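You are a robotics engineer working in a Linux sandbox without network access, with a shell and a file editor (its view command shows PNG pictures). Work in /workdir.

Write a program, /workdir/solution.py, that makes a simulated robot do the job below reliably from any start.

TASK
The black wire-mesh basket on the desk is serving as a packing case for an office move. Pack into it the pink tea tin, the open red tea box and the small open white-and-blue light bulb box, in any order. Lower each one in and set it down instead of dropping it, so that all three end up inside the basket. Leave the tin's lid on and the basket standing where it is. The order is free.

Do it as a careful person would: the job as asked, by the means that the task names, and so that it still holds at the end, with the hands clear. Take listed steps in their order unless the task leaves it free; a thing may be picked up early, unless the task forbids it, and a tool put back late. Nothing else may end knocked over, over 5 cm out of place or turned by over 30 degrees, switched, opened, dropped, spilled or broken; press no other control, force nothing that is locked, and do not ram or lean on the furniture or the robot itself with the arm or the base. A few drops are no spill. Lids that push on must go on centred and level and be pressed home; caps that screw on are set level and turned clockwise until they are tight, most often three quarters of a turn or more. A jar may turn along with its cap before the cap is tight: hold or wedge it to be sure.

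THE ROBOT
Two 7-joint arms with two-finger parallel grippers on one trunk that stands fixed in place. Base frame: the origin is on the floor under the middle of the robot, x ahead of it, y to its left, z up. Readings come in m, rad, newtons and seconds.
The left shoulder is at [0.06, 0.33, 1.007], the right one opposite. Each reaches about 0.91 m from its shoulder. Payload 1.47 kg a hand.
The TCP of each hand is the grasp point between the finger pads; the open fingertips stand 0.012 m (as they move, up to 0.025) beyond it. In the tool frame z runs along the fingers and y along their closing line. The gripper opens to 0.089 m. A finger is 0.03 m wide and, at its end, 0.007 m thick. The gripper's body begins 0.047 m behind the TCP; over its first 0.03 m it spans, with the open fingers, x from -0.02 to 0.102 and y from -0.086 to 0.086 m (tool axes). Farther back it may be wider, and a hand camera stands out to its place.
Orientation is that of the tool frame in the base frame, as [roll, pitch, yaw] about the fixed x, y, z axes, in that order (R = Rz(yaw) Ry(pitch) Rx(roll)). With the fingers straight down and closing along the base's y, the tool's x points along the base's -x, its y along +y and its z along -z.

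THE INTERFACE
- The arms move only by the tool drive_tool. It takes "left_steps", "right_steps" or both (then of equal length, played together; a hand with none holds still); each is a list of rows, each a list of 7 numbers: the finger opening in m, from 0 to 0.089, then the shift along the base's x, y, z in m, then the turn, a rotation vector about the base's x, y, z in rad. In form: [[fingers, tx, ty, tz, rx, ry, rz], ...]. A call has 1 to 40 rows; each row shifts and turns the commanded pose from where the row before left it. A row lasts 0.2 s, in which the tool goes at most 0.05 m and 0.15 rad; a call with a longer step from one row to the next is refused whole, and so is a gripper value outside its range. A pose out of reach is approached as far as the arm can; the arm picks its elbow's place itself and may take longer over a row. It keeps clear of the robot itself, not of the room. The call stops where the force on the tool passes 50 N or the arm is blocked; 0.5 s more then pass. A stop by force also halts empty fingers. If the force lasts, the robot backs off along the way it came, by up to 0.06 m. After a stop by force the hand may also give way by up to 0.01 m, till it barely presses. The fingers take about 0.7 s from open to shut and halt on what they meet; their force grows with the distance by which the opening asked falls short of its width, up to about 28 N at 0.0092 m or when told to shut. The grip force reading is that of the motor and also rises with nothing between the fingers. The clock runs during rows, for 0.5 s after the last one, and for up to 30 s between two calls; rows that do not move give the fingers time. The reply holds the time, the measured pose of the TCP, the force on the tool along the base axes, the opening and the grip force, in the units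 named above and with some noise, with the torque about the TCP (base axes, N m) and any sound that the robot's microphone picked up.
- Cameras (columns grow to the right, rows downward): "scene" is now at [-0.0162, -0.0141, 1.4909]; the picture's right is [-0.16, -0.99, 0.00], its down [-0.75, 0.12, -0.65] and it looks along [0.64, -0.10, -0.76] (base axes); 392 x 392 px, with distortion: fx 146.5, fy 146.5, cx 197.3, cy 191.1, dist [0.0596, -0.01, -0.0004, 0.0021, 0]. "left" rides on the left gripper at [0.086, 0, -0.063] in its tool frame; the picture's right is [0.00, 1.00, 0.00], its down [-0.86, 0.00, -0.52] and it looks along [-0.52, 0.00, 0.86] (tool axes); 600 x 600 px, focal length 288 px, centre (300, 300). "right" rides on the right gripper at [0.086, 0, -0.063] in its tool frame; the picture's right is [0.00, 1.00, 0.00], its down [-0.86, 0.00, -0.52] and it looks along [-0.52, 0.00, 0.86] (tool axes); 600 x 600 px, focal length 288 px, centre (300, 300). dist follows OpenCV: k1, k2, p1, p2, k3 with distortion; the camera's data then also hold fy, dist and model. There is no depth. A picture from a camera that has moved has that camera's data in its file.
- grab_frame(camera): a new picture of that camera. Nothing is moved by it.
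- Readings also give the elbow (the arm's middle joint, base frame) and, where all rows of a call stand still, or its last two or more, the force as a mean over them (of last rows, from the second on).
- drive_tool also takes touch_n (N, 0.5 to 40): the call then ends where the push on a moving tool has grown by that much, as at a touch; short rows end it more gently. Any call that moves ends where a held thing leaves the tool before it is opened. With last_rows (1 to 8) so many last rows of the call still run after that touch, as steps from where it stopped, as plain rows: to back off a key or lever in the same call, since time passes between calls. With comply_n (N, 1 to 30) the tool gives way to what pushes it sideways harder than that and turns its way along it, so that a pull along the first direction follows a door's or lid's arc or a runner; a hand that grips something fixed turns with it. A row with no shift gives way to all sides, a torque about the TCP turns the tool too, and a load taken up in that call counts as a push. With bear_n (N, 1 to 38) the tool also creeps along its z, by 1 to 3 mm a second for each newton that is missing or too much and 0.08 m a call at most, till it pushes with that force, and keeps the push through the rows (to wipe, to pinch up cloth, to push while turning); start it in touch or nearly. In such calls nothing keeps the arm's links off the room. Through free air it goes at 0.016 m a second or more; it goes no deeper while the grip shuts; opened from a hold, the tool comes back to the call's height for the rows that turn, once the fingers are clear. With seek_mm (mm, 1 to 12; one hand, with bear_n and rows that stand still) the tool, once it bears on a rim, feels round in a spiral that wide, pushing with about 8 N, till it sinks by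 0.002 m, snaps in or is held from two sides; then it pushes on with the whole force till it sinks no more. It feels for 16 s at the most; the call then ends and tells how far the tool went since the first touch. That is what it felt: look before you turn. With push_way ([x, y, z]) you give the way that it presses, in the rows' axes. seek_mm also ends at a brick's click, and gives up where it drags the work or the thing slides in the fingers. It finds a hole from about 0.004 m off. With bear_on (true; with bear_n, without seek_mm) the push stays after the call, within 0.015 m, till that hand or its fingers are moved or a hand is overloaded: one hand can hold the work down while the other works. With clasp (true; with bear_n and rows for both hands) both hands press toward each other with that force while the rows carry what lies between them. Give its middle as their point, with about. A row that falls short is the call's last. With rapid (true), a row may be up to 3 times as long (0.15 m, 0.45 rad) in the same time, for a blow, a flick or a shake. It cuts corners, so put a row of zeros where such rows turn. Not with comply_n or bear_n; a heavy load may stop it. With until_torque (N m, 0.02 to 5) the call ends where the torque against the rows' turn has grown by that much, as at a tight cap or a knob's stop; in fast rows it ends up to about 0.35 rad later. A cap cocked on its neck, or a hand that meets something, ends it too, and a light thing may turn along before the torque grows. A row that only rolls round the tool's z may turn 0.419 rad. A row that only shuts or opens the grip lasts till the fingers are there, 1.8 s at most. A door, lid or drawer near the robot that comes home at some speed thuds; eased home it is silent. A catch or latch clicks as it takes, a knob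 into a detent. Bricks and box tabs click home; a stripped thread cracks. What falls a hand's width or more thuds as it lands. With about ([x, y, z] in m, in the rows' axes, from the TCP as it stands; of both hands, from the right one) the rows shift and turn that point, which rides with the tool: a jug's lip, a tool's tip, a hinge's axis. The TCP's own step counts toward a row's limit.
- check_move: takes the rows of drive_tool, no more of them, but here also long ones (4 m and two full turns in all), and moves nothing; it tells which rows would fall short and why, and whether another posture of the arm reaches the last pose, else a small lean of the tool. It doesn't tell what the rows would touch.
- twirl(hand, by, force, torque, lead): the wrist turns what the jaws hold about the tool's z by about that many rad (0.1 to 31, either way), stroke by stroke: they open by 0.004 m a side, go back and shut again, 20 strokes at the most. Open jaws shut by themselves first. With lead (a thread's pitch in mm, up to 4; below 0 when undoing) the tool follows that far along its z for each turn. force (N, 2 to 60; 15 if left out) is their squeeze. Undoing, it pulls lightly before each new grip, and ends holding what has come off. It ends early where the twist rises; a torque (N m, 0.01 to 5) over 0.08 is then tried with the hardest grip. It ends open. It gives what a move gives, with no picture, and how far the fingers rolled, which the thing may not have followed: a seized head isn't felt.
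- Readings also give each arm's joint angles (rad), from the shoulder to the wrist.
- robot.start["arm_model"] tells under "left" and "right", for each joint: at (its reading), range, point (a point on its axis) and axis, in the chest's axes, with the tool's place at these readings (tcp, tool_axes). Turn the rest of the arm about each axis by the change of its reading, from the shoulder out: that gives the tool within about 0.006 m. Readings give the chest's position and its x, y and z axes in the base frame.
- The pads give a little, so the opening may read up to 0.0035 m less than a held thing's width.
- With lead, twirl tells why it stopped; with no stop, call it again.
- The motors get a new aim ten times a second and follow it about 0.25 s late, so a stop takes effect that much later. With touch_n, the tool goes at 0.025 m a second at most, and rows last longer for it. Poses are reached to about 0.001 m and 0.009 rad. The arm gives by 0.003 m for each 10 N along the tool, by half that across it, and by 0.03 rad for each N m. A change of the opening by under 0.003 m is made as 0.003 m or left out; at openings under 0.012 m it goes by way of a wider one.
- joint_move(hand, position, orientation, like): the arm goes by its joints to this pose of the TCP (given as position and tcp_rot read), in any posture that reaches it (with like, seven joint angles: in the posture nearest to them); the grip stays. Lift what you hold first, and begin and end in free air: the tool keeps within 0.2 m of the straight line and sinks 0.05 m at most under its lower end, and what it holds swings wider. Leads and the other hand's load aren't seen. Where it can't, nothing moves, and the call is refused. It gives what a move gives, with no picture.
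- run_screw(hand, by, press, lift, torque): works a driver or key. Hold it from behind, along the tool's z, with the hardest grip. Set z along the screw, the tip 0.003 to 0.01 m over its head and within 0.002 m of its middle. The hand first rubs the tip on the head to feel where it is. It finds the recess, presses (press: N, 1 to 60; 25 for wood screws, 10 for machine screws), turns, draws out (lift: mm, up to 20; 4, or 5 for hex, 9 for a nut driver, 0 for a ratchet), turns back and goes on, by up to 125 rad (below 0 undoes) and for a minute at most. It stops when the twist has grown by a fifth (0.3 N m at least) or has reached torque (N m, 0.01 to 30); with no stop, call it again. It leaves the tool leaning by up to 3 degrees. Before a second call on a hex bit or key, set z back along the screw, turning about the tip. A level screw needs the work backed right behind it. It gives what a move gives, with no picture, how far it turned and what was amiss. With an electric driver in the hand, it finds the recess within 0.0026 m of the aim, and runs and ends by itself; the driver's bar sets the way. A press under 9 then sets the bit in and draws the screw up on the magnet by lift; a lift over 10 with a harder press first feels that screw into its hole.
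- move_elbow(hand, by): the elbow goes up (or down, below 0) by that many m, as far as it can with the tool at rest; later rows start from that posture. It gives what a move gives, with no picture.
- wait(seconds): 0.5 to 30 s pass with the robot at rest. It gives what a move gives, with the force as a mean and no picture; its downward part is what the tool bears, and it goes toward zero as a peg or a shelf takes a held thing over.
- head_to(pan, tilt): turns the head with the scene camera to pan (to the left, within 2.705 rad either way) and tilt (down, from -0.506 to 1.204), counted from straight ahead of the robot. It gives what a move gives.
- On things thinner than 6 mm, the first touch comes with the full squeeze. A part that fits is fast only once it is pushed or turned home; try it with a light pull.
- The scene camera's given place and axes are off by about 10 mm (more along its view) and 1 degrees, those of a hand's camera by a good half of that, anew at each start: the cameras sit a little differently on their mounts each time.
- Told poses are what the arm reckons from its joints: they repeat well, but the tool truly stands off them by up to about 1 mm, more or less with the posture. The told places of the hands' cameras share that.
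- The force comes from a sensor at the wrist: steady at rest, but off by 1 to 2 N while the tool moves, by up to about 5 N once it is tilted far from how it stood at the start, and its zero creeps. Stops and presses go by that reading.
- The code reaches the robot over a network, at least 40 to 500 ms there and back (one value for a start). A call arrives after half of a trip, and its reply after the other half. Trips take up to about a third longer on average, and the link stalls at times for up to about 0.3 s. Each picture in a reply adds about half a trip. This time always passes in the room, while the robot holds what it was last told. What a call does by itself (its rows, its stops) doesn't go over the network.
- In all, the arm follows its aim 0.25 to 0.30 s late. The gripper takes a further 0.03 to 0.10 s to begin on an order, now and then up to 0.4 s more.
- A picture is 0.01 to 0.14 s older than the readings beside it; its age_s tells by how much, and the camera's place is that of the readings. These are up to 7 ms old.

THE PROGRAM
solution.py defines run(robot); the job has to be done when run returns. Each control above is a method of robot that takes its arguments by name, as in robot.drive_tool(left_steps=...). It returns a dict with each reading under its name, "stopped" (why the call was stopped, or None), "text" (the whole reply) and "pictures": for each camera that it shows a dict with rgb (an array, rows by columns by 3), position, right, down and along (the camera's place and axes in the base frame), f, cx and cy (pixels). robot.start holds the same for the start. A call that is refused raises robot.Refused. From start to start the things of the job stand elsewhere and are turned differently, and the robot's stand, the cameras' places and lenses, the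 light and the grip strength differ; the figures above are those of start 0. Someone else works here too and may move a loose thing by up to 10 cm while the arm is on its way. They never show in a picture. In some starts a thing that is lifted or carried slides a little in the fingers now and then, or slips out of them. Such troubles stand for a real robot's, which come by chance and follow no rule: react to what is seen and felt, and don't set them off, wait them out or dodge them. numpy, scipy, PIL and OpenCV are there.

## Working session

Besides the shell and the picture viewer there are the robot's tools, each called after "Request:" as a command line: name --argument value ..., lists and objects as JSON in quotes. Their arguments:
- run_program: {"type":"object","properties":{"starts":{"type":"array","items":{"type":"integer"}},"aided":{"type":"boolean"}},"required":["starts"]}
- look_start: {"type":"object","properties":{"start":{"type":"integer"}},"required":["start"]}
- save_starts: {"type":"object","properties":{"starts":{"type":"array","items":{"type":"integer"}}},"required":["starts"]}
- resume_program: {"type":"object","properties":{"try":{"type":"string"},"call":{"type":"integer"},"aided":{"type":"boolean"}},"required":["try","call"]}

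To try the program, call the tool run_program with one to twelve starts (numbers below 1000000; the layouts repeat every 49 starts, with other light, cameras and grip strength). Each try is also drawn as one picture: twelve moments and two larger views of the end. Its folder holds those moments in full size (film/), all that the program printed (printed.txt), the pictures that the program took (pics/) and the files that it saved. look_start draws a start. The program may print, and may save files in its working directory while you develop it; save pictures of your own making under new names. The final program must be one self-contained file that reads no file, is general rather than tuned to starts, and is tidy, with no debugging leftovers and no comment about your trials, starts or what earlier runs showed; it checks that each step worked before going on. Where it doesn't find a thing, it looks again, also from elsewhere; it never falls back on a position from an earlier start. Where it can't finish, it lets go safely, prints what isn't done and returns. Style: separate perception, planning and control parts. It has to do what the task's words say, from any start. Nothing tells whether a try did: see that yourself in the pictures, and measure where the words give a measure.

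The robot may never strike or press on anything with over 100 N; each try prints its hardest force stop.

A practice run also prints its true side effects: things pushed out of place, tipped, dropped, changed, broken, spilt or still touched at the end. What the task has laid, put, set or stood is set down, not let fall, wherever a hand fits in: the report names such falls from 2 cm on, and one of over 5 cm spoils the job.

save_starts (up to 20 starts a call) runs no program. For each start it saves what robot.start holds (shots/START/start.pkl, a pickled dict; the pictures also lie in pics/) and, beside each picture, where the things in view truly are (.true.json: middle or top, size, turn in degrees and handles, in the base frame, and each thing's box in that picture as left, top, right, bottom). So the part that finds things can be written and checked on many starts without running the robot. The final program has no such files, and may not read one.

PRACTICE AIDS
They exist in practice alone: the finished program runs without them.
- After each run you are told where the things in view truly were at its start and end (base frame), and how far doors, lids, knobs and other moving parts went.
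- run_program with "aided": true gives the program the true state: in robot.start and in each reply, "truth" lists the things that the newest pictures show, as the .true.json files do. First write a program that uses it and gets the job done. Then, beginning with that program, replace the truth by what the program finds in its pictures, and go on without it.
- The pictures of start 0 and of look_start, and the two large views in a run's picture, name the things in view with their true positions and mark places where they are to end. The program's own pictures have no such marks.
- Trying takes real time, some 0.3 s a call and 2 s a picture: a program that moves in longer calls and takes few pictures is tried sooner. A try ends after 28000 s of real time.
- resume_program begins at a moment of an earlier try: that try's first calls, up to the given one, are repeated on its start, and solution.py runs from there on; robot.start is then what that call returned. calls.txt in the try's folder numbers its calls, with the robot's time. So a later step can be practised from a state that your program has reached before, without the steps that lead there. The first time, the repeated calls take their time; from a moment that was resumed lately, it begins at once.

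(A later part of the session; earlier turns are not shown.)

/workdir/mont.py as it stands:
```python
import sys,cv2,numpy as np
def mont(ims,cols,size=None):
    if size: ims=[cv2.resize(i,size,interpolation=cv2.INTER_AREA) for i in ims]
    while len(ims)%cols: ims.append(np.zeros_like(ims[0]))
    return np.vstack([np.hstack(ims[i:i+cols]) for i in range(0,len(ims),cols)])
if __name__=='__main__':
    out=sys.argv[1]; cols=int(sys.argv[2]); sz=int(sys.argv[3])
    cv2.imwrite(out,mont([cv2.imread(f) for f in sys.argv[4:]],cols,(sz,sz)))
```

```bash
cd /workdir && cat src/c_plan.py
```

```text
# =============================================================================
# Planning
#
# A hand's pose is (x, y, z, yaw, pitch): the TCP, the heading of the camera's
# side of the tool, and the swing of the fingers from plumb toward that heading.
# Where a pose is too far for the arm, the tool also leans outward as needed.
# =============================================================================

CARRY_HEIGHT = BASKET_RIM + 0.15
USABLE_REACH = 0.632
USABLE_TWIST = 2.85
DEEP_GRIP, SHALLOW_GRIP = 0.024, 0.015
STRAIGHT_RISE, SWERVE_RISE = 0.045, 0.08
RELAY_COST = 2.0
SIDE_ROOM = 0.007
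FIRST_SLOT_OFFSET = 0.036
AMPLE_ROOM, FAIR_ROOM, LEAST_ROOM = 0.020, 0.007, 0.001
FOREARM_BALLS = np.vstack([grid(np.linspace(0, 0.32, 17), (0.0,), (ARM_RADIUS,)),
                           grid(np.linspace(0, 0.14, 8), (0.07,), (0.036,)),
                           grid((0.0,), (-0.025, 0.035), (0.038,))])
SKIN = np.array([f for f in grid(np.linspace(-1, 1, 5), np.linspace(-1, 1, 5), (-1, 1))
                 if np.abs(f[:2]).max() == 1])


def bearing(side, xy):
    """Heading from a shoulder to points."""
    offset = np.asarray(xy)[..., :2] - SHOULDER[side][:2]
    return np.arctan2(offset[..., 1], offset[..., 0])


def span(side, xy):
    return np.linalg.norm(np.asarray(xy)[..., :2] - SHOULDER[side][:2], axis=-1)


def nearer_side(xy):
    return min(SIDES, key=lambda side: span(side, xy))


def upright_axes(yaw, pitch):
    """Tool axes (columns) without any lean."""
    angles = np.stack(np.broadcast_arrays(np.pi, -np.asarray(pitch), yaw), -1)
    return Rotation.from_euler("xyz", angles).as_matrix()


def wrist_of(side, tcp, finger_way):
    flange = tcp - WRIST_BACK * finger_way
    out = flange - SHOULDER[side]
    return flange - WRIST_ASIDE * unit(out - finger_way * (out * finger_way).sum(-1, keepdims=True))


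def out_of_reach(side, poses, axes=None):
    axes = upright_axes(poses[:, 3], poses[:, 4]) if axes is None else axes
    return np.linalg.norm(wrist_of(side, poses[:, :3], axes[:, :, 2]) - SHOULDER[side], axis=1) > USABLE_REACH


def tool_axes(side, poses):
    """Tool axes of poses, with the least outward lean that brings each within reach."""
    axes = upright_axes(poses[:, 3], poses[:, 4])
    far = np.flatnonzero(out_of_reach(side, poses, axes))
    if len(far):
        leans = np.linspace(0.01, 1.0, 100)
        hinges = np.c_[heading(bearing(side, poses[far]) - np.pi / 2), np.zeros(len(far))]
        turns = Rotation.from_rotvec((hinges[:, None] * leans[:, None]).reshape(-1, 3)).as_matrix()
        leaning = turns @ np.repeat(axes[far], len(leans), 0)
        still_far = out_of_reach(side, np.repeat(poses[far], len(leans), 0), leaning).reshape(len(far), -1)
        still_far[:, -1] = False
        axes[far] = leaning.reshape(len(far), -1, 3, 3)[np.arange(len(far)), still_far.argmin(1)]
    return axes


def arm_balls(side, poses, axes):
    """Centres and radii of balls that fill the forearm, with the elbow up, its outward bow, and the wrist."""
    finger_way = axes[:, :, 2]
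    wrist = wrist_of(side, poses[:, :3], finger_way)
    out = wrist - SHOULDER[side]
    length = np.linalg.norm(out, axis=1)
    bend = np.arccos(np.clip((FOREARM ** 2 + length ** 2 - UPPER_ARM ** 2) / (2 * FOREARM * length), -1, 1))
    slope = bend - np.arcsin(out[:, 2] / length) + FOREARM_KINK - 0.08
    back = np.c_[-unit(out[:, :2]) * np.cos(slope)[:, None], np.sin(slope)]
    outward = OUTWARD[side] * unit(np.cross([0, 0, 1], out))
    forearm = wrist[:, None] + FOREARM_BALLS[:, :1] * back[:, None] + FOREARM_BALLS[:, 1:2] * outward[:, None]
    neck = poses[:, None, :3] - np.linspace(0.10, WRIST_BACK, 6)[:, None] * finger_way[:, None]
    return np.concatenate([forearm, neck], 1), np.r_[FOREARM_BALLS[:, 2], [ARM_RADIUS] * 6]


def finger_points(opening):
    profile = ((0.0, FINGERTIP), (0.007, FINGERTIP), (0.013, -0.015), (0.022, -0.03), (0.0415, -0.047), (0.0415, -0.07))
    return np.array([(x, way * (opening / 2 + out), z)
                     for x in (-0.015, 0.015) for way in (-1, 1) for out, z in profile])


PALM_POINTS = np.vstack([grid((-0.02, 0.02), (-0.05, -0.025, 0, 0.025, 0.05), (-0.047,)),
                         grid((-0.04, 0.04), (-0.035, 0, 0.035), (-0.08,)),
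                         grid((0.06, 0.08, 0.102), (-0.02, 0, 0.02), (-0.047,)),
                         grid((0.102,), (-0.02, 0.02), (-0.08,))])


def basket_distance(points, centre, inside):
    """Distance of points from the basket's wall, negative on its wrong side."""
    radial = np.linalg.norm(points[..., :2] - centre, axis=-1) - FOOT_RADIUS
    height = points[..., 2] - DESK
    flare, depth = RIM_RADIUS - FOOT_RADIUS, BASKET_RIM - DESK
    share = np.clip((radial * flare + height * depth) / (flare ** 2 + depth ** 2), 0, 1)
    distance = np.hypot(radial - share * flare, height - share * depth)
    wrong = (share < 1) & ((radial > share * flare) == inside)
    return np.where(wrong, -distance, distance) - 0.003


@dataclass(frozen=True)
class Grip:
    """How a thing sits in a hand: its edges (along the hand's heading, across the jaws,
    upright), the hand's pitch, and the TCP's place ahead of its middle and under its top."""
    size: tuple
    pitch: float
    ahead: float
    depth: float

    @property
    def snug_opening(self):
        return min(FULL_OPENING, self.size[1] + 2 * SIDE_ROOM)

    @property
    def own_box(self):
        return Box(-self.ahead, 0.0, 0.0, self.size, self.depth - self.size[2])

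    @property
    def fits_palm(self):
        return self.own_box.distance(PALM_POINTS @ upright_axes(0.0, self.pitch).T).min() > FAIR_ROOM

    def poses(self, places, base):
        """Hand poses that have the thing resting at places (x, y, hand's yaw) on a level."""
        xy = places[:, :2] + self.ahead * heading(places[:, 2])
        z = np.full(len(places), base + self.size[2] - self.depth)
        return np.c_[xy, z, places[:, 2], np.full(len(places), self.pitch)]

    def in_tool(self, fractions):
        """Points of the thing in the tool frame."""
        return self.own_box.points(fractions) @ upright_axes(0.0, self.pitch)


@dataclass(frozen=True)
class Station:
    """A hand's pose at a thing or at a place for it. The way up from it begins straight
    and then swerves by so much in x and y."""
    side: str
    grip: Grip
    pose: np.ndarray
    opening: float
    swerve: np.ndarray
    room: float = 0.0
    cost: float = 0.0

    @property
    def box(self):
        x, y = self.pose[:2] - self.grip.ahead * heading(self.pose[3])
        return Box(x, y, self.pose[3], self.grip.size, self.pose[2] + self.grip.depth - self.grip.size[2])

    def risen(self, rise):
        aside = self.swerve * np.clip((rise - STRAIGHT_RISE) / SWERVE_RISE, 0, 1)
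        return self.pose + np.r_[aside, rise, 0, 0]

    @property
    def overhead(self):
        return self.risen(CARRY_HEIGHT - self.pose[2])

    @property
    def way_up(self):
        return [self.risen(STRAIGHT_RISE), self.risen(STRAIGHT_RISE + SWERVE_RISE), self.overhead]

    def following(self, old, new):
        """The same station for a thing that has turned out to stand a little differently."""
        turn = new.yaw - old.yaw
        xy = new.xy + self.grip.ahead * heading(self.pose[3] + turn)
        return replace(self, pose=np.r_[xy, self.pose[2], self.pose[3] + turn, self.pose[4]])

    def landed_at(self, pose):
        """The same station after a touch-down at a pose; a small rise means that the thing slid in the fingers."""
        rise = pose[2] - self.pose[2]
        slide = rise if -0.01 < rise < self.grip.depth + FINGERTIP else 0.0
        return replace(self, pose=pose, grip=replace(self.grip, depth=self.grip.depth - slide))


def deepest_in_basket(grip):
    """The lowest height of the TCP at which the wrist still clears the rim."""
    return BASKET_RIM + ARM_RADIUS + FAIR_ROOM - WRIST_BACK * np.cos(grip.pitch)


def raised(pose, z):
    return np.r_[pose[:2], z, pose[3:]]


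def by_cost(stations):
    return sorted(stations, key=lambda station: station.cost)


def plan_cost(plan):
    return sum(station.cost for station in plan) if plan else np.inf


class Planner:
    """Chooses grips and places that keep hand, arm and load clear of all that the scene knows of."""

    def __init__(self, scene, name):
        self.scene, self.name = scene, name
        self.others = scene.others(name)
        self.packed = [box for box in self.others if scene.in_basket(box)]
        self.slots = {}

    def room(self, side, grip, poses, opening, base):
        """Least free distance at each pose, and how deep the hand dips into the clutter."""
        inside = base > DESK + 0.002
        axes = tool_axes(side, poses)
        local = np.vstack([finger_points(opening), PALM_POINTS])
        hand, load = (poses[:, None, :3] + np.einsum("nij,kj->nki", axes, points)
                      for points in (local, grip.in_tool(SKIN)))
        arm, radii = arm_balls(side, poses, axes)
        brush = 0.0 if inside else 0.012
        gaps = [basket_distance(hand, self.scene.basket, inside), hand[..., 2] - DESK + 0.008,
                basket_distance(load, self.scene.basket, inside) + brush,
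                basket_distance(arm, self.scene.basket, inside) - radii]
        for box in self.others:
            gaps += [box.distance(hand), box.distance(arm) - radii]
            if box.top > base + 0.01:
                gaps.append(box.distance(load) + brush)
        dip = np.zeros(len(poses)) if inside else self.scene.clutter.dip(hand).max(1)
        return np.concatenate(gaps, 1).min(1), dip

    def stations(self, side, grip, places, base, opening, swerve=np.zeros(2), keep=6):
        """The best of the places (x, y, yaw) as stations, each judged over its whole way down."""
        twist = wrap(places[:, 2] - bearing(side, places))
        poses = grip.poses(np.c_[places[:, :2], bearing(side, places) + twist], base)
        usable = ~out_of_reach(side, poses + [0, 0, STRAIGHT_RISE, 0, 0]) & (np.abs(twist) < USABLE_TWIST)
        poses, twist = poses[usable], twist[usable]
        if not len(poses):
            return []
        room, _ = self.room(side, grip, poses, opening, base)
        found = []
        for i in [i for i in np.argsort(-room)[:keep] if room[i] > LEAST_ROOM]:
            station = Station(side, grip, poses[i], opening, swerve)
            way = np.array([station.risen(rise) for rise in np.arange(0, CARRY_HEIGHT - poses[i, 2], 0.02)])
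            rooms, dips = self.room(side, grip, way, opening, base)
            cost = (100 * max(AMPLE_ROOM - rooms.min(), 0) + 200 * max(FAIR_ROOM - rooms.min(), 0)
                    + 20 * dips.max() + 1.5 * abs(grip.pitch) + 25 * (DEEP_GRIP - grip.depth)
                    + 0.5 * max(abs(twist[i]) - 1.8, 0) + 5 * max(abs(twist[i]) - 2.6, 0)
                    + 5 * max(span(side, poses[i]) - 0.6, 0) + 4 * self.scene.mishaps_near(side, poses[i]))
            if rooms.min() > LEAST_ROOM:
                found.append(replace(station, room=rooms.min(), cost=cost))
        return by_cost(found)

    def grasps(self, box, awkward):
        """The ways of taking a thing, the best first. Awkward ones are steep, off its middle or askew."""
        away = box.xy - self.scene.basket
        swerve = unit(away) * 0.04 * (FOOT_RADIUS < np.linalg.norm(away) < 0.24)
        found = []
        for quarter in (0, 1):
            size = (box.size[quarter], box.size[1 - quarter], box.size[2])
            spare = FULL_OPENING - size[1]
            if spare < 0.006:
                continue
            if awkward:
                off = min(size[0] / 2 - 0.018, 0.035)
                grips = itertools.product(np.linspace(-0.75, 0.75, 7), (-off, off), (SHALLOW_GRIP,))
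                skews = (0.0, -0.2, 0.2, -0.36, 0.36)[:1 + 2 * (spare > 0.02) + 2 * (spare > 0.025)]
            else:
                grips = itertools.product(np.linspace(-0.5, 0.5, 5), (0.010,), (DEEP_GRIP, SHALLOW_GRIP))
                skews = (0.0,)
            for grip in filter(lambda grip: grip.fits_palm, (Grip(size, *g) for g in grips)):
                for side, skew in itertools.product(SIDES, skews):
                    opening = min(grip.snug_opening + 0.04 * abs(skew) + 0.02 * (not awkward), FULL_OPENING)
                    places = np.array([(box.x, box.y, box.yaw + skew + (quarter + half) * np.pi / 2) for half in (0, 2)])
                    found += [replace(station, cost=station.cost + 0.6 * awkward + 3 * abs(skew))
                              for station in self.stations(side, grip, places, box.base, opening, swerve)]
        return by_cost(found)

    def floor_places(self):
        """Places on the basket's floor; the first thing goes to one side and leaves the other free."""
        centre = self.scene.basket
        if self.packed:
            steps = np.arange(-0.06, 0.061, 0.004)
            offsets = np.array([o for o in grid(steps, steps) if 0.035 < np.hypot(*o) < 0.062])
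            spots = np.c_[centre + offsets, np.zeros(len(offsets))]
            offsets = offsets[np.min([box.distance(spots + [0, 0, box.middle[2]]) for box in self.packed], 0) > 0.033]
            return np.array([(*(centre + o), np.arctan2(-o[1], -o[0]) + turn)
                             for o in offsets for turn in np.linspace(-0.3, 0.3, 7)]).reshape(-1, 3)
        yaws = bearing(nearer_side(centre), centre) + grid((-1, 1), np.linspace(1.2, 1.94, 5)).prod(1)
        return np.c_[centre - FIRST_SLOT_OFFSET * heading(yaws), yaws]

    def top_places(self):
        """Places on the highest of the packed things, well within its upper face, and their level."""
        level = max(box.top for box in self.packed)
        support = max((box for box in self.packed if box.top > level - 0.008), key=lambda box: min(box.size[:2]))
        inward = self.scene.basket - support.xy
        xy = support.xy + unit(inward) * min(np.linalg.norm(inward), min(support.size[:2]) / 2 - 0.023)
        return np.array([(*xy, support.yaw + eighth * np.pi / 4) for eighth in range(8)]), level

    def slot(self, side, grip):
        """The best station for setting the held thing down in the basket, or None.
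        What stands tall goes on the floor; a low thing may also go on top of the others."""
        if (side, grip) not in self.slots:
            levels = [(self.floor_places(), BASKET_FLOOR)]
            if self.packed and (self.name == TEA or grip.size[2] < max(grip.size)):
                places, level = self.top_places()
                levels += [(places, level)] * bool(level + grip.size[2] < BASKET_RIM)
            found = [station for places, base in levels if len(places)
                     for station in self.stations(side, grip, places, base, grip.snug_opening)]
            self.slots[side, grip] = min(found, key=lambda station: station.cost, default=None)
        return self.slots[side, grip]

    def direct(self, grasps):
        """The best (grasp, slot) with which one arm packs the thing, or None."""
        best = None
        for grasp in grasps[:24]:
            slot = grasp.cost < plan_cost(best) and self.slot(grasp.side, grasp.grip)
            if slot and plan_cost((grasp, slot)) < plan_cost(best):
                best = grasp, slot
        return best

    def desk_spots(self, side, packer, size, near):
        """Free spots of the desk that both arms reach, the handiest first."""
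        spots = grid(np.arange(0.36, 0.72, 0.02), np.arange(-0.6, 0.61, 0.02))
        radius = np.hypot(*size[:2]) / 2
        spans = np.stack([span(side, spots), span(packer, spots)])
        from_basket = np.linalg.norm(spots - self.scene.basket, axis=1) - radius
        from_things = np.min([np.ones(len(spots))] + [
            box.distance(np.c_[spots, np.full(len(spots), box.middle[2])]) for box in self.others], 0) - radius
        inland = self.scene.clutter.inland(spots)
        free = ((spans.max(0) < 0.72) & (spans.min(0) > 0.33) & (from_basket > 0.14) & (from_things > 0.03)
                & (inland > 0.06) & (self.scene.clutter.bare_round(spots) > radius))
        cost = (np.maximum(spans.max(0) - 0.6, 0) + np.maximum(0.21 - from_basket, 0) + np.maximum(0.09 - from_things, 0)
                + 0.6 * np.maximum(0.11 - inland, 0) + 0.03 * np.linalg.norm(spots - near, axis=1))
        return best_apart(spots[free], -cost[free], 5, 0.035)

    def staging(self, side, grip, near):
        """(station, cost from there on) at which to leave the held thing on the desk for easier packing."""
        best = None, np.inf
        for packer in sorted(SIDES, key=lambda arm: span(arm, self.scene.basket)):
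            for spot in self.desk_spots(side, packer, grip.size, near):
                middle = (bearing(side, spot) + bearing(packer, spot)) / 2
                places = np.array([(*spot, middle + turn) for turn in np.linspace(-2.4, 2.4, 9)])
                for station in self.stations(side, grip, places, DESK, FULL_OPENING, keep=9)[:3]:
                    cost = station.cost + plan_cost(self.direct(self.grasps(station.box, False)))
                    best = min(best, (station, cost), key=lambda option: option[1])
                if best[1] < 2.0:
                    return best
        return best

    def next_move(self, box):
        """(grasp, whether to go straight into the basket); the grasp is None if there is no way."""
        grasps = self.grasps(box, False)
        if not grasps or grasps[0].cost > 1.5:
            grasps = by_cost(grasps + self.grasps(box, True))
        direct = self.direct(grasps)
        best = plan_cost(direct), direct and direct[0], True
        for side in SIDES:
            for grasp in [grasp for grasp in grasps if grasp.side == side][:2]:
                if grasp.cost + RELAY_COST < best[0]:
                    onward = self.staging(side, grasp.grip, box.xy)[1]
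                    best = min(best, (grasp.cost + RELAY_COST + onward, grasp, False), key=lambda option: option[0])
                    if onward < np.inf:
                        break
        return best[1:]


def camera_pose(place, yaw, pitch):
    """The hand's pose that has its camera at a place."""
    return np.r_[place - upright_axes(yaw, pitch) @ CAMERA_ON_TOOL, yaw, pitch]


DESK_TOURS = (
    ((0.45, 0.40, 1.32, -1.2, 0.30), (0.52, 0.15, 1.32, -0.3, 0.55),
     (0.42, 0.33, 1.30, 0.0, 0.80), (0.52, 0.50, 1.28, 1.0, 0.35)),
    ((0.42, 0.05, 1.30, -0.6, 0.70), (0.64, 0.22, 1.28, -0.3, 0.60),
     (0.64, 0.46, 1.28, 0.3, 0.60), (0.42, 0.64, 1.28, 0.6, 0.65)))


def desk_tour(side, tour):
    """Poses from which a hand's camera sees its half of the desk; tours give the left camera's place, yaw and pitch."""
    outward = OUTWARD[side]
    return [camera_pose([x, y * outward, z], yaw * outward, pitch) for x, y, z, yaw, pitch in tour]


def tour_round(side, xy, spread):
    """Poses from which a hand's camera looks down on a spot from three sides."""
    poses = []
    for out, aside in ((-0.5, -1.0), (0.5, 0.0), (-0.5, 1.0)):
        radius = np.clip(span(side, xy) + out * spread, 0.38, 0.68)
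        angle = np.clip(bearing(side, xy) + aside * spread / radius, -1.1, 1.1)
        poses.append(camera_pose(np.r_[SHOULDER[side][:2] + radius * heading(angle), 1.28], angle, 0.55))
    return poses
```

```bash
cd /workdir && cat src/d_ctrl.py src/e_job.py src/dev.py
```

```text
# =============================================================================
# Control
# =============================================================================

ROW_SHIFT, ROW_TURN, ROWS_PER_CALL = 0.045, 0.135, 40
CARRY_SHIFT, GENTLE_SHIFT, LANDING_SHIFT = 0.035, 0.005, 0.0025
TOUCH_FORCE = 3.5


class Hand:
    """One arm with its gripper and camera."""

    def __init__(self, robot, side):
        self.robot, self.side = robot, side
        self.reading = robot.start
        self.opening = FULL_OPENING
        self.mount = None
        yaw = np.arctan2(self.axes[1, 0], self.axes[0, 0])
        way = np.sign(robot.start["arm_model"][side]["axis"][6][2])
        wound = bearing(side, self.position) + way * self.read("joint angles")[6]
        self.pose = np.r_[self.position, wound + wrap(yaw - wound), 0.0]

    def read(self, what):
        return self.reading[f"{self.side}_{what}"]

    @property
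    def position(self):
        return np.array(self.read("position"))

    @property
    def axes(self):
        return Rotation.from_euler("xyz", self.read("tcp_rot")).as_matrix()

    @property
    def gap(self):
        return self.read("finger_gap")

    def holds(self, grip):
        return self.opening == 0 and -0.014 < self.gap - grip.size[1] < 0.005

    def drive(self, rows, **options):
        rows = [[float(self.opening), *map(float, row)] for row in rows]
        try:
            self.reading = self.robot.drive_tool(**{f"{self.side}_steps": rows}, **options)
        except self.robot.Refused:
            return False
        return self.reading["stopped"] is None

    def sample_path(self, waypoints, shift):
        """Poses from here through the waypoints, near enough to each other to be rows."""
        poses, start = [], np.r_[self.position, self.pose[3:]]
        for end in waypoints:
            count = int(np.linalg.norm(end[:3] - start[:3]) / shift) + 1
            while True:
                leg = np.linspace(start, end, count + 1)
                axes = Rotation.from_matrix(tool_axes(self.side, leg))
                if (axes[1:] * axes[:-1].inv()).magnitude().max() < ROW_TURN or count > 100:
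                    break
                count += 1 + count // 8
            poses.extend(leg[1:])
            start = end
        return np.array(poses)

    def move(self, *waypoints, shift=ROW_SHIFT, **options):
        """Goes through the waypoints; tells whether it got to the last."""
        poses = self.sample_path([np.array(waypoint, float) for waypoint in waypoints], shift)
        axes = Rotation.from_matrix(tool_axes(self.side, poses))
        places = np.vstack([self.position, poses[:, :3]])
        turns = Rotation.concatenate([Rotation.from_matrix([self.axes]), axes])
        rows = []
        for row in np.c_[np.diff(places, axis=0), (turns[1:] * turns[:-1].inv()).as_rotvec()]:
            parts = int(np.linalg.norm(row[3:]) / 0.145) + 1
            rows += [row / parts] * parts
        ran = all(self.drive(rows[first:first + ROWS_PER_CALL], **options)
                  for first in range(0, len(rows), ROWS_PER_CALL))
        off = (np.linalg.norm(poses[:, :3] - self.position, axis=1)
               + 0.1 * (axes * Rotation.from_matrix(self.axes).inv()).magnitude())
        arrived = ran and off[-1] < 0.012
        self.pose = poses[-1] if arrived else np.r_[self.position, poses[np.argmin(off), 3:]]
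        return arrived

    def feel(self, *waypoints, shift=GENTLE_SHIFT):
        """Goes slowly through the waypoints and stops at a touch; tells whether the way was free."""
        return self.move(*waypoints, shift=shift, touch_n=TOUCH_FORCE)

    def retrace(self, station, shift=CARRY_SHIFT):
        """Goes up along what is left of a station's way."""
        ahead = [pose for pose in station.way_up if pose[2] > self.pose[2] + 0.002]
        return self.move(*ahead or [station.overhead], shift=shift)

    def travel(self, pose, shift=ROW_SHIFT):
        """Goes to a pose that is higher than all things on the desk, first straight up if need be."""
        low = self.pose[2] < BASKET_RIM + 0.1
        return self.move(*[raised(self.pose, CARRY_HEIGHT)] * int(low), pose, shift=shift)

    def park(self):
        outward = OUTWARD[self.side]
        rest = np.array([0.30, 0.47 * outward, 1.22, 0.3 * outward, 0.2])
        if np.abs(self.pose - rest).max() > 0.02:
            self.travel(rest)

    def set_fingers(self, opening):
        self.opening = opening
        self.drive([np.zeros(6)] * 3)
        if opening > 0 and self.gap < opening - 0.003:
            self.drive([np.zeros(6)] * 3)

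    def look(self, load=None):
        view = View(self.robot.grab_frame(camera=self.side)["pictures"][self.side], self.gap, load)
        if self.mount is not None:
            view.seat(self.mount)
        return view

    def look_from(self, poses):
        """A view from each of the poses; the first such tour also calibrates the camera."""
        self.opening = FULL_OPENING
        views = []
        for pose in poses:
            self.travel(pose)
            views.append(self.look())
        if self.mount is None:
            self.mount = calibrate(views)
        return views


# =============================================================================
# The job
# =============================================================================

TRIES_PER_THING, CHOOSY_TRIES = 8, 4
HOVER, JUST_ABOVE = 0.11, 0.035
OVERTRAVEL = 0.014


class Setback(Exception):
    """A step did not work out and the hand is empty; the job looks round a spot and carries on."""

    def __init__(self, what, spot):
        super().__init__(what)
        self.spot = spot[:2]


class Job:
    """Packs the things one by one, with one arm at work at a time."""

    def __init__(self, robot):
        self.hands = {side: Hand(robot, side) for side in SIDES}
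        self.scene = Scene()
        self.set_in = set()
        self.tries = dict.fromkeys(PACKING_ORDER, 0)

    def call(self, side):
        """The hand of that side, with the other one out of its way."""
        for other in set(SIDES) - {side}:
            self.hands[other].park()
        return self.hands[side]

    def survey(self):
        """Looks over the whole desk, and again from elsewhere if anything is missing."""
        views = []
        for tour, least in zip(DESK_TOURS, (SURE_QUALITY, FAIR_QUALITY)):
            for side in ("right", "left"):
                views += self.call(side).look_from(desk_tour(side, tour))
            self.scene.survey(views, least)
            if len(self.scene.boxes) == len(SIZE):
                break

    def look_again(self, name, spot):
        """Looks round a spot, and into the basket if that is near; then, if need be, over the whole desk."""
        scene = self.scene
        from_basket = np.linalg.norm(spot - scene.basket)
        views = []
        for xy, spread in [(spot, 0.14)] + [(scene.basket, 0.06)] * int(from_basket < 0.2):
            views += self.call(nearer_side(xy)).look_from(tour_round(nearer_side(xy), xy, spread))
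        scene.follow_basket(views)
        scene.review(views, area_round(spot, 0.25), FAIR_QUALITY)
        if name not in scene.boxes:
            self.survey()

    def give_up(self, hand, station, what):
        """Draws the empty hand up from a station that proved bad."""
        self.scene.note_mishap(station)
        hand.retrace(station)
        raise Setback(what, station.pose)

    def reach_round(self, hand, name, grasp):
        """Brings the open hand down round a thing, correcting its aim from pictures on the way."""
        hand.opening = grasp.opening
        if not (hand.travel(grasp.overhead) and hand.move(grasp.risen(grasp.grip.depth + HOVER), shift=CARRY_SHIFT)):
            self.give_up(hand, grasp, f"the hand did not get to the {name}")
        for rises in ((grasp.grip.depth + JUST_ABOVE,), (STRAIGHT_RISE, 0.0), ()):
            expected = self.scene.boxes[name]
            if not self.scene.refit(name, [hand.look()]):
                self.give_up(hand, grasp, f"the {name} is not where it was")
            if rises:
                grasp = grasp.following(expected, self.scene.boxes[name])
                if not hand.feel(*map(grasp.risen, rises)):
                    self.give_up(hand, grasp, f"the hand met something on its way round the {name}")
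        return grasp

    def take(self, hand, name, grasp):
        """Grips a thing and lifts it above the basket's rim."""
        hand.set_fingers(0.0)
        if not hand.holds(grasp.grip):
            hand.set_fingers(grasp.opening)
            self.give_up(hand, grasp, f"the fingers did not close properly on the {name}")
        hand.retrace(grasp)
        self.check_hold(hand, name, grasp)

    def check_hold(self, hand, name, station):
        if not hand.holds(station.grip):
            del self.scene.boxes[name]
            hand.set_fingers(station.opening)
            hand.travel(raised(hand.pose, CARRY_HEIGHT))
            raise Setback(f"the {name} slipped out of the fingers", hand.position)

    def lower(self, hand, name, station, choosy):
        """Carries the held thing to a station and feels its way down. Returns the station as it
        turned out; or None, with the thing held up again, if it didn't come to rest about there."""
        arrived = hand.travel(station.overhead, CARRY_SHIFT)
        self.check_hold(hand, name, station)
        if self.scene.in_basket(station.box) and self.scene.follow_basket([hand.look(station.grip.in_tool(CORNERS))]):
            return None
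        if arrived:
            lowest = min(station.pose[2] - OVERTRAVEL, deepest_in_basket(station.grip))
            touched = (not hand.feel(*station.way_up[1::-1], station.risen(0.02))
                       or not hand.feel(raised(station.pose, lowest), shift=LANDING_SHIFT))
            self.check_hold(hand, name, station)
            landed = station.landed_at(hand.pose)
            if touched and (landed.box.base < station.box.base + 0.01 or not choosy and landed.box.top < BASKET_RIM):
                return landed
        self.scene.note_mishap(station)
        hand.retrace(station)
        self.check_hold(hand, name, station)
        return None

    def let_go(self, hand, name, station):
        """Frees the thing, draws the hand up and checks that the thing stands where it was put."""
        self.scene.boxes[name] = station.box
        hand.set_fingers(station.opening)
        hand.move(station.risen(STRAIGHT_RISE), shift=CARRY_SHIFT / 3)
        hand.move(station.risen(station.grip.depth + HOVER), shift=CARRY_SHIFT)
        views = [hand.look()]
        hand.retrace(station)
        if not self.scene.refit(name, views + [hand.look()]):
            raise Setback(f"the {name} does not stand as it was put", station.pose)

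    def put_back(self, hand, name, grasp):
        landed = self.lower(hand, name, grasp, choosy=False)
        if not landed:
            hand.feel(raised(hand.pose, DESK))
        self.let_go(hand, name, landed or grasp.landed_at(hand.pose))

    def transfer(self, name, grasp, into_basket):
        """Moves a thing into the basket or to a handier spot; failing that, puts it back."""
        hand = self.call(grasp.side)
        grasp = self.reach_round(hand, name, grasp)
        self.take(hand, name, grasp)
        for _ in range(3):
            planner = Planner(self.scene, name)
            station = (planner.slot(hand.side, grasp.grip) if into_basket
                       else planner.staging(hand.side, grasp.grip, grasp.pose[:2])[0])
            landed = station and self.lower(hand, name, station, self.tries[name] <= CHOOSY_TRIES or not into_basket)
            if landed:
                if into_basket:
                    self.set_in.add(name)
                self.let_go(hand, name, landed)
                return
        self.put_back(hand, name, grasp)
        raise Setback(f"the way down was not free for the {name}", self.scene.basket)

    def is_packed(self, name):
        return name in self.scene.boxes and self.scene.in_basket(self.scene.boxes[name])

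    def next_move(self):
        """(name, grasp, whether into the basket) of the first thing that can be moved on, or None.
        Things that stand tall go first, to be the base for the others."""
        boxes = self.scene.boxes
        waiting = [name for name in PACKING_ORDER if name in boxes and self.tries[name] < TRIES_PER_THING
                   and not (name in self.set_in and self.is_packed(name))]
        for name in sorted(waiting, key=lambda name: (name == TEA, boxes[name].size != SIZE[name])):
            grasp, into_basket = Planner(self.scene, name).next_move(boxes[name])
            if grasp:
                return name, grasp, into_basket
        return None

    def pack(self):
        self.survey()
        while move := self.next_move():
            name = move[0]
            self.tries[name] += 1
            try:
                self.transfer(*move)
            except Setback as setback:
                print(f"Looking again: {setback}.")
                self.look_again(name, setback.spot)

    def finish(self):
        for hand in self.hands.values():
            hand.park()
        for name in PACKING_ORDER:
            if not self.is_packed(name):
                print(f"Not done: the {name} is not seen in the basket.")


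def run(robot):
    job = Job(robot)
    job.pack()
    job.finish()


# ---- development recorder
import pickle, traceback, time as _time
class Recorder:
    def __init__(s, robot):
        s.r = robot; s.start = robot.start; s.Refused = robot.Refused; s.log = [('start', {}, s.strip(robot.start))]; s.t = 0; s.truth = {}
    def strip(s, r):
        r = dict(r)
        if 'pictures' in r: r['pictures'] = {c: {k: v for k, v in p.items() if k != 'rgb'} for c, p in r['pictures'].items()}
        return r
    def __getattr__(s, n):
        def f(**k):
            r = getattr(s.r, n)(**k); s.log.append((n, k, s.strip(r))); s.t = r.get('time') or s.t
            if 'truth' in r and n == 'grab_frame': s.truth.update({t['name']: t for t in r['truth']})
            if r.get('stopped') and 'changed by as much' not in r['stopped']: note('STOP', r['stopped'][:150])
            for l in r.get('text', '').split('\n'):
                if l.startswith('heard') or 'short' in l: note(l[:200])
            return r
        return f
def note(*a): print(f'{REC.t:6.1f} #{len(REC.log)-1}', *a, file=DEV)
def show(x):
    if isinstance(x, Box): return f'Box({x.x:.3f},{x.y:.3f},{np.degrees(x.yaw):.0f},h{x.size[2]},b{x.base:.3f})'
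    if isinstance(x, Station): return f'{x.side}{np.round(x.pose,3)} d{x.grip.depth} a{x.grip.ahead:.3f} room{x.room:.3f} cost{x.cost:.1f}'
    if isinstance(x, Hand): return f'{x.side}@{np.round(x.position,3)} gap{x.gap}'
    if isinstance(x, (list, tuple)): return '[' + ','.join(map(show, x)) + ']'
    if isinstance(x, View): return 'v'
    if isinstance(x, (float, np.ndarray)): return str(np.round(x, 3))
    return str(x)
def err(sc, n):
    if n not in sc.boxes: return 'nobox'
    b = sc.boxes[n]; t = REC.truth.get(n)
    return show(b) + (f" err{np.round((b.xy-t['centre'][:2])*1000)} tilt{t['tilt']} z{t['centre'][2]}" if t else '')
def trace(cls, name, after=None):
    f = getattr(cls, name)
    def g(self, *a, **k):
        r = f(self, *a, **k); note(name, show([x for x in a if not isinstance(x, list)]), '->', show(r), after(self, *a) if after else ''); return r
    setattr(cls, name, g)
trace(Scene, 'refit', lambda s, n, *a: err(s, n)); trace(Scene, 'seek', lambda s, n, *a: err(s, n)); trace(Scene, 'survey', lambda s, *a: show(s.basket))
trace(Scene, 'follow_basket', lambda s, *a: show(s.basket)); trace(Job, 'next_move'); trace(Job, 'lower'); trace(Job, 'take')
_cand = candidates
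def candidates(*a):
    r = _cand(*a); note('  cand', a[0], round(a[3], 3), show(r[:4])); return r
_sb = Setback.__init__
def _init(s, what, spot): note('SETBACK', what, show(spot)); _sb(s, what, spot)
Setback.__init__ = _init
_run = run
def run(robot):
    global REC, DEV
    REC = Recorder(robot); DEV = open('dev.txt', 'w', buffering=1)
    try: _run(REC)
    except Exception: print(traceback.format_exc()[-900:])
    finally: pickle.dump(REC.log, open('log.pkl', 'wb'))
```

```bash
cd /workdir && cat lib.py runs.py ds.py tfind.py tmem.py trk.py par.sh; ls runs
```

```text
import glob
def load_src(parts=('a','b','c')):
    g={}
    src=''.join(open(f).read() for f in sorted(glob.glob('/workdir/src/*.py')) if f.split('/')[-1][0] in parts and f.split('/')[-1]!='dev.py')
    open('/tmp/_src.py','w').write(src)
    import importlib.util,sys
    spec=importlib.util.spec_from_file_location('_src','/tmp/_src.py');m=importlib.util.module_from_spec(spec);sys.modules['_src']=m;spec.loader.exec_module(m)
    return m
import pickle,glob,cv2,numpy as np
def shots(run):
    """list of dicts: side, pic (with rgb), reading, truth"""
    log=pickle.load(open(f'/workdir/runs/{run}/log.pkl','rb'))
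    files=[f for f in sorted(glob.glob(f'/workdir/runs/{run}/pics/*.png')) if not f.split('/')[-1].startswith('000')]
    out=[];last=log[0][2]
    for n,k,r in log:
        if n=='grab_frame':
            f=files[len(out)];assert k['camera'] in f
            pic=dict(r['pictures'][k['camera']]);pic['rgb']=cv2.imread(f)[...,::-1].copy()
            out.append(dict(side=k['camera'],pic=pic,reading=last,truth={t['name']:t for t in r.get('truth',[])},file=f))
        elif 'time' in r: last=r
    return out
import glob,pickle,os,numpy as np
from runs import shots
RUNS=[r.split('/')[-1] for r in sorted(glob.glob('/workdir/runs/00[67]_*'))]
from lib import load_src
import cv2
from mont import mont
M=load_src()
MOUNTS=pickle.load(open('/workdir/mounts.pkl','rb'))
def labelled(run):
    """shots with view, stage label and target"""
    S=shots(run)
    for i,s in enumerate(S):
        side=s['side'];gap=s['reading'][side+'_finger_gap']
        v=M.View(s['pic'],gap);v.seat(MOUNTS[run,side]);s['view']=v;s['tcp']=np.array(s['reading'][side+'_position']);s['gap']=gap
        s['stage']='survey' if i<8 else 'other';s['target']=None
        if i>=8:
            near=[(np.linalg.norm(np.array(t['centre'][:2])-s['tcp'][:2])+abs(s['tcp'][2]-t['centre'][2])*0.05,n) for n,t in s['truth'].items() if n in M.SIZE]
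            d,n=min(near) if near else (9,None)
            if d<0.13:
                t=s['truth'][n];h=s['tcp'][2]-t['foot_top_z'][1];s['target']=n
                hold=s['reading'][side+'_gripper_force']>10
                bk=s['truth'].get('waste paper basket');inb=bk is not None and np.linalg.norm(np.array(t['centre'][:2])-bk['centre'][:2])<0.1
                s['stage']='held' if hold else 'packed' if inb else 'hover' if 0.09<h<0.125 else 'pre' if 0.02<h<0.05 else 'grasp' if h<0 else 'high'
    return S
def tbox(t,size=None):
    return M.Box(t['centre'][0],t['centre'][1],np.radians(t['yaw']),tuple(size or t['size']),t['foot_top_z'][0])
EDG=[(i,j) for i in range(8) for j in range(i) if (M.CORNERS[i]!=M.CORNERS[j]).sum()==1]
def draw(im,v,box,col=(0,255,0),k=1,off=(0,0)):
    p=(v.project(box.points(M.CORNERS))-off+0.5)*k-0.5
    for i,j in EDG: cv2.line(im,tuple((p[i]*16).clip(-1e6,1e6).astype(int).tolist()),tuple((p[j]*16).clip(-1e6,1e6).astype(int).tolist()),col,1,cv2.LINE_AA,4)
def crop(v,box,img=None,size=300,boxes=(),pad=1.25):
    p=v.project(box.points(M.CORNERS));c=(p.max(0)+p.min(0))/2;h=min((p.max(0)-p.min(0)).max()/2*pad+6,400);k=size/(2*h);off=c-h
    A=np.array([[k,0,(0.5-off[0])*k-0.5],[0,k,(0.5-off[1])*k-0.5]])
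    im=cv2.warpAffine(v.rgb if img is None else img,A,(size,size),flags=cv2.INTER_CUBIC).copy()
    for b,col in boxes: draw(im,v,b,col,k,off)
    return im
def gam(im,g=0.6): return (255*(im/255.)**g).astype(np.uint8)
from ds import *
import time,sys
np.set_printoptions(precision=3,suppress=True,linewidth=200)
for r in RUNS[int(sys.argv[1])::2]:
    S=labelled(r);T={}
    for s in S[:8]:T.update(s['truth'])
    V=[s['view'] for s in S[:8]]
    t=time.time();q,bk=M.find_basket(V,M.WORK_AREA);t1=time.time()-t
    e=M.find_desk_edge(V)
    out=f"{r} basket {q:.2f} {(bk-T['waste paper basket']['centre'][:2])*1000} edge {e} t {t1:.1f} {time.time()-t-t1:.1f}\n"
    known=[]
    for n in (M.TIN,M.TEA,M.BULB):
        t=time.time();c=M.candidates(n,V,M.WORK_AREA,M.DESK,known,bk);known.append(c[0][1])
        out+=f"    {n[-6:]} {time.time()-t:.1f}s "+' | '.join(f"{q:.2f} {np.linalg.norm(b.xy-T[n]['centre'][:2])*1000:.0f}mm h{b.size[2]}" for q,b in c[:4])+'\n'
    print(out,end='',flush=True)
import resource,time,sys,json,glob,cv2,numpy as np
from lib import load_src
M=load_src()
def mem(t): print(t,resource.getrusage(resource.RUSAGE_SELF).ru_maxrss//1024,'MB',round(time.process_time(),1))
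mem('import')
from runs import shots
V=[M.View(s['pic']) for s in shots('013_start23')[:16]];mem('load')
M.calibrate(V[:4]);mem('cal');M.calibrate(V[4:8])
V=V[:8]
q,b=M.find_basket(V,M.WORK_AREA);mem('basket')
for n in M.SIZE: M.candidates(n,V,M.WORK_AREA,M.DESK,[],b);mem(n)
M.Clutter(V,b,[]);mem('clutter')
import pickle,sys
L=pickle.load(open(f'/workdir/runs/{sys.argv[1]}/log.pkl','rb'));last={}
for i,(n,k,r) in enumerate(L):
    ch=[]
    for t in r.get('truth',[]) if n in('grab_frame','start') else []:
        v=(t.get('centre'),t.get('yaw'),t.get('tilt'))
        if t['name'] in('waste paper basket','tea tin','tea box','light bulb box','lid') and last.get(t['name'])!=v: last[t['name']]=v;ch.append((t['name'],v))
    if n=='drive_tool' and len(sys.argv)>2 and int(sys.argv[2])<=i<=int(sys.argv[3]):
        s='left' if 'left_steps' in k else 'right'
        print(i,r['time'],s,len(k[s+'_steps']),r[s+'_position'],r[s+'_tcp_rot'],'F',r[s+'_wrist_force'],'T',r[s+'_wrist_torque'],'gap',r[s+'_finger_gap'],'el',r[s+'_elbow'],(r['stopped'] or '')[:60])
    if ch: print(i,n,ch)
#!/bin/bash
export OMP_NUM_THREADS=1 OPENBLAS_NUM_THREADS=1
python3 "$1" 0 "${@:2}" > /tmp/f0 2>&1 & (sleep 1; python3 "$1" 1 "${@:2}" > /tmp/f1 2>&1); wait; cat /tmp/f0 /tmp/f1
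003_start0
004_start0
005_start1
005_start10
005_start2
005_start26
005_start3
005_start4
006_start1
006_start10
006_start2
006_start26
006_start3
006_start4
007_start11
007_start12
007_start13
007_start14
007_start15
007_start35
007_start39
007_start5
007_start6
007_start7
007_start8
007_start9
008_start12
009_start12
010_start12
011_start0
011_start14
011_start6
012_start10
013_start0
013_start10
013_start12
013_start16
013_start17
013_start18
013_start19
013_start20
013_start21
013_start22
013_start23
013_start6
014_start16
014_start6
```

```bash
cd /workdir && ls runs/013_start23 runs/013_start23/pics | head -40; cat runs/013_start23/dev.txt | head -40; python3 mont.py /tmp/m.png 4 400 $(ls runs/013_start23/pics/*.png | grep -v 000_ | head -8); ls shots | tr '\n' ' '
```

```text
runs/013_start23:
calls.txt
dev.txt
film
film.png
log.pkl
pics
printed.txt
solution.py

runs/013_start23/pics:
000_left.json
000_left.png
000_right.json
000_right.png
000_scene.json
000_scene.png
004_right.json
004_right.png
007_right.json
007_right.png
009_right.json
009_right.png
012_right.json
012_right.png
016_left.json
016_left.png
018_left.json
018_left.png
021_left.json
021_left.png
023_left.json
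023_left.png
027_right.json
027_right.png
030_right.json
030_right.png
032_right.json
032_right.png
035_right.json
  36.7 #18   cand tea tin 0.75 [[1.084,Box(0.692,-0.126,77,h0.116,b0.750)],[0.542,Box(0.695,-0.115,77,h0.116,b0.750)],[0.492,Box(0.705,-0.129,75,h0.116,b0.750)],[0.39,Box(0.713,-0.131,171,h0.082,b0.750)]]
  36.7 #18 seek [tea tin,[[0.34,0.86],[-0.85,0.85]],0.88] -> True Box(0.692,-0.126,77,h0.116,b0.750) err[ 1. -1.] tilt0 z0.806
  36.7 #18   cand tea box 0.75 [[0.632,Box(0.669,-0.317,157,h0.066,b0.750)]]
  36.7 #18 seek [tea box,[[0.34,0.86],[-0.85,0.85]],0.88] -> False nobox
  36.7 #18   cand light bulb box 0.75 [[0.829,Box(0.558,0.838,6,h0.062,b0.750)],[0.704,Box(0.528,0.837,7,h0.118,b0.750)],[0.547,Box(0.529,0.823,96,h0.062,b0.750)],[0.516,Box(0.798,-0.664,68,h0.118,b0.750)]]
  36.7 #18 seek [light bulb box,[[0.34,0.86],[-0.85,0.85]],0.88] -> False nobox
  36.7 #18 survey [0.88] -> None [0.626 0.173]
  80.6 #36 refit [tea tin] -> True Box(0.692,-0.126,77,h0.116,b0.750) err[ 1. -1.] tilt0 z0.806
  80.6 #36   cand tea box 0.75 [[0.994,Box(0.673,-0.313,157,h0.078,b0.750)],[0.651,Box(0.669,-0.317,156,h0.066,b0.750)]]
  80.6 #36 seek [tea box,[[0.34,0.86],[-0.85,0.85]],0.7] -> True Box(0.673,-0.313,157,h0.078,b0.750) err[ 0. -1.] tilt0 z0.789
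  80.6 #36   cand light bulb box 0.75 [[0.633,Box(0.558,0.838,6,h0.062,b0.750)],[0.462,Box(0.528,0.836,8,h0.118,b0.750)],[0.356,Box(0.529,0.829,96,h0.062,b0.750)]]
  80.6 #36 seek [light bulb box,[[0.34,0.86],[-0.85,0.85]],0.7] -> False nobox
  80.6 #36 survey [0.7] -> None [0.626 0.173]
  80.6 #36 next_move [] -> [tea tin,right[ 0.694 -0.116  0.842  1.341  0.   ] d0.024 a0.010 room0.068 cost0.3,False] 
 101.2 #40 refit [tea tin] -> True Box(0.690,-0.126,76,h0.116,b0.750) err[-1. -1.] tilt0 z0.806
 106.7 #42 refit [tea tin] -> True Box(0.690,-0.127,77,h0.116,b0.750) err[-1. -2.] tilt0 z0.806
 111.0 #44 refit [tea tin] -> True Box(0.690,-0.128,77,h0.116,b0.750) err[-1. -3.] tilt0 z0.806
 117.9 #46 take [right@[ 0.693 -0.117  1.19 ] gap0.0813,tea tin,right[ 0.693 -0.117  0.842  1.346  0.   ] d0.024 a0.010 room0.068 cost0.3] -> None 
 140.5 #50 lower [right@[ 0.547 -0.087  0.842] gap0.0813,tea tin,right[ 0.548 -0.087  0.842 -0.713  0.   ] d0.024 a0.010 room0.058 cost0.0,True] -> right[ 0.547 -0.087  0.842 -0.713  0.   ] d0.02390000000000001 a0.010 room0.058 cost0.0 
 149.2 #56 refit [tea tin] -> True Box(0.540,-0.081,-41,h0.116,b0.750) err[-1.  1.] tilt0 z0.806
 149.2 #56 next_move [] -> [tea tin,left[ 0.534 -0.089  0.842 -2.284  0.   ] d0.024 a0.010 room0.040 cost0.2,True] 
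 162.0 #60 refit [tea tin] -> True Box(0.540,-0.082,-41,h0.116,b0.750) err[-1. -0.] tilt0 z0.806
 166.9 #62 refit [tea tin] -> True Box(0.541,-0.082,-41,h0.116,b0.750) err[-0.  0.] tilt0 z0.806
 171.2 #64 refit [tea tin] -> True Box(0.541,-0.081,-41,h0.116,b0.750) err[-0.  1.] tilt0 z0.806
 177.4 #66 take [left@[ 0.534 -0.089  1.19 ] gap0.0813,tea tin,left[ 0.534 -0.089  0.842 -2.294  0.   ] d0.024 a0.010 room0.040 cost0.2] -> None 
 184.1 #68 follow_basket [] -> False [0.626 0.173]
 202.8 #71 lower [left@[0.615 0.149 0.846] gap0.0813,tea tin,left[0.615 0.149 0.847 1.114 0.   ] d0.024 a0.010 room0.016 cost0.4,True] -> left[0.615 0.149 0.846 1.114 0.   ] d0.024699999999999923 a0.010 room0.016 cost0.4 
 211.2 #77 refit [tea tin] -> True Box(0.611,0.140,64,h0.116,b0.755) err[-0. -0.] tilt0 z0.81
 211.2 #77 next_move [] -> [tea box,right[ 0.683 -0.317  0.804 -0.404  0.   ] d0.024 a0.010 room0.042 cost0.1,False] 
 222.6 #81 refit [tea box] -> True Box(0.673,-0.312,157,h0.078,b0.750) err[0. 0.] tilt0 z0.789
 228.0 #83 refit [tea box] -> True Box(0.673,-0.311,156,h0.078,b0.750) err[0. 1.] tilt0 z0.789
 232.3 #85 refit [tea box] -> True Box(0.671,-0.315,157,h0.078,b0.750) err[-2. -3.] tilt0 z0.789
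 238.8 #87 take [right@[ 0.682 -0.315  1.19 ] gap0.0645,tea box,right[ 0.683 -0.315  0.804 -0.413  0.   ] d0.024 a0.010 room0.042 cost0.1] -> None 
 261.5 #91 lower [right@[ 0.542 -0.11   0.805] gap0.0645,tea box,right[ 0.542 -0.11   0.804 -1.342  0.   ] d0.024 a0.010 room0.042 cost0.0,True] -> right[ 0.542 -0.11   0.805 -1.342  0.   ] d0.02279999999999991 a0.010 room0.042 cost0.0 
 269.9 #97 refit [tea box] -> True Box(0.540,-0.100,-76,h0.078,b0.750) err[-0. -1.] tilt0 z0.789
 269.9 #97 next_move [] -> [tea box,left[ 0.542 -0.109  0.804 -1.33   0.   ] d0.024 a0.010 room0.035 cost0.3,True] 
 282.1 #101 refit [tea box] -> True Box(0.539,-0.101,-76,h0.078,b0.750) err[-1. -2.] tilt0 z0.789
 287.7 #103 refit [tea box] -> False Box(0.539,-0.101,-76,h0.078,b0.750) err[ 21. -78.] tilt0 z0.789
 291.4 #104 SETBACK the tea box is not where it was [ 0.542 -0.111  0.804 -1.33   0.   ]
 306.0 #111 follow_basket [] -> False [0.626 0.173]
0 1 10 11 12 13 14 15 16 17 18 19 2 20 21 22 23 24 25 26 27 28 29 3 30 31 32 33 34 35 36 37 38 39 4 5 6 7 8 9 
```

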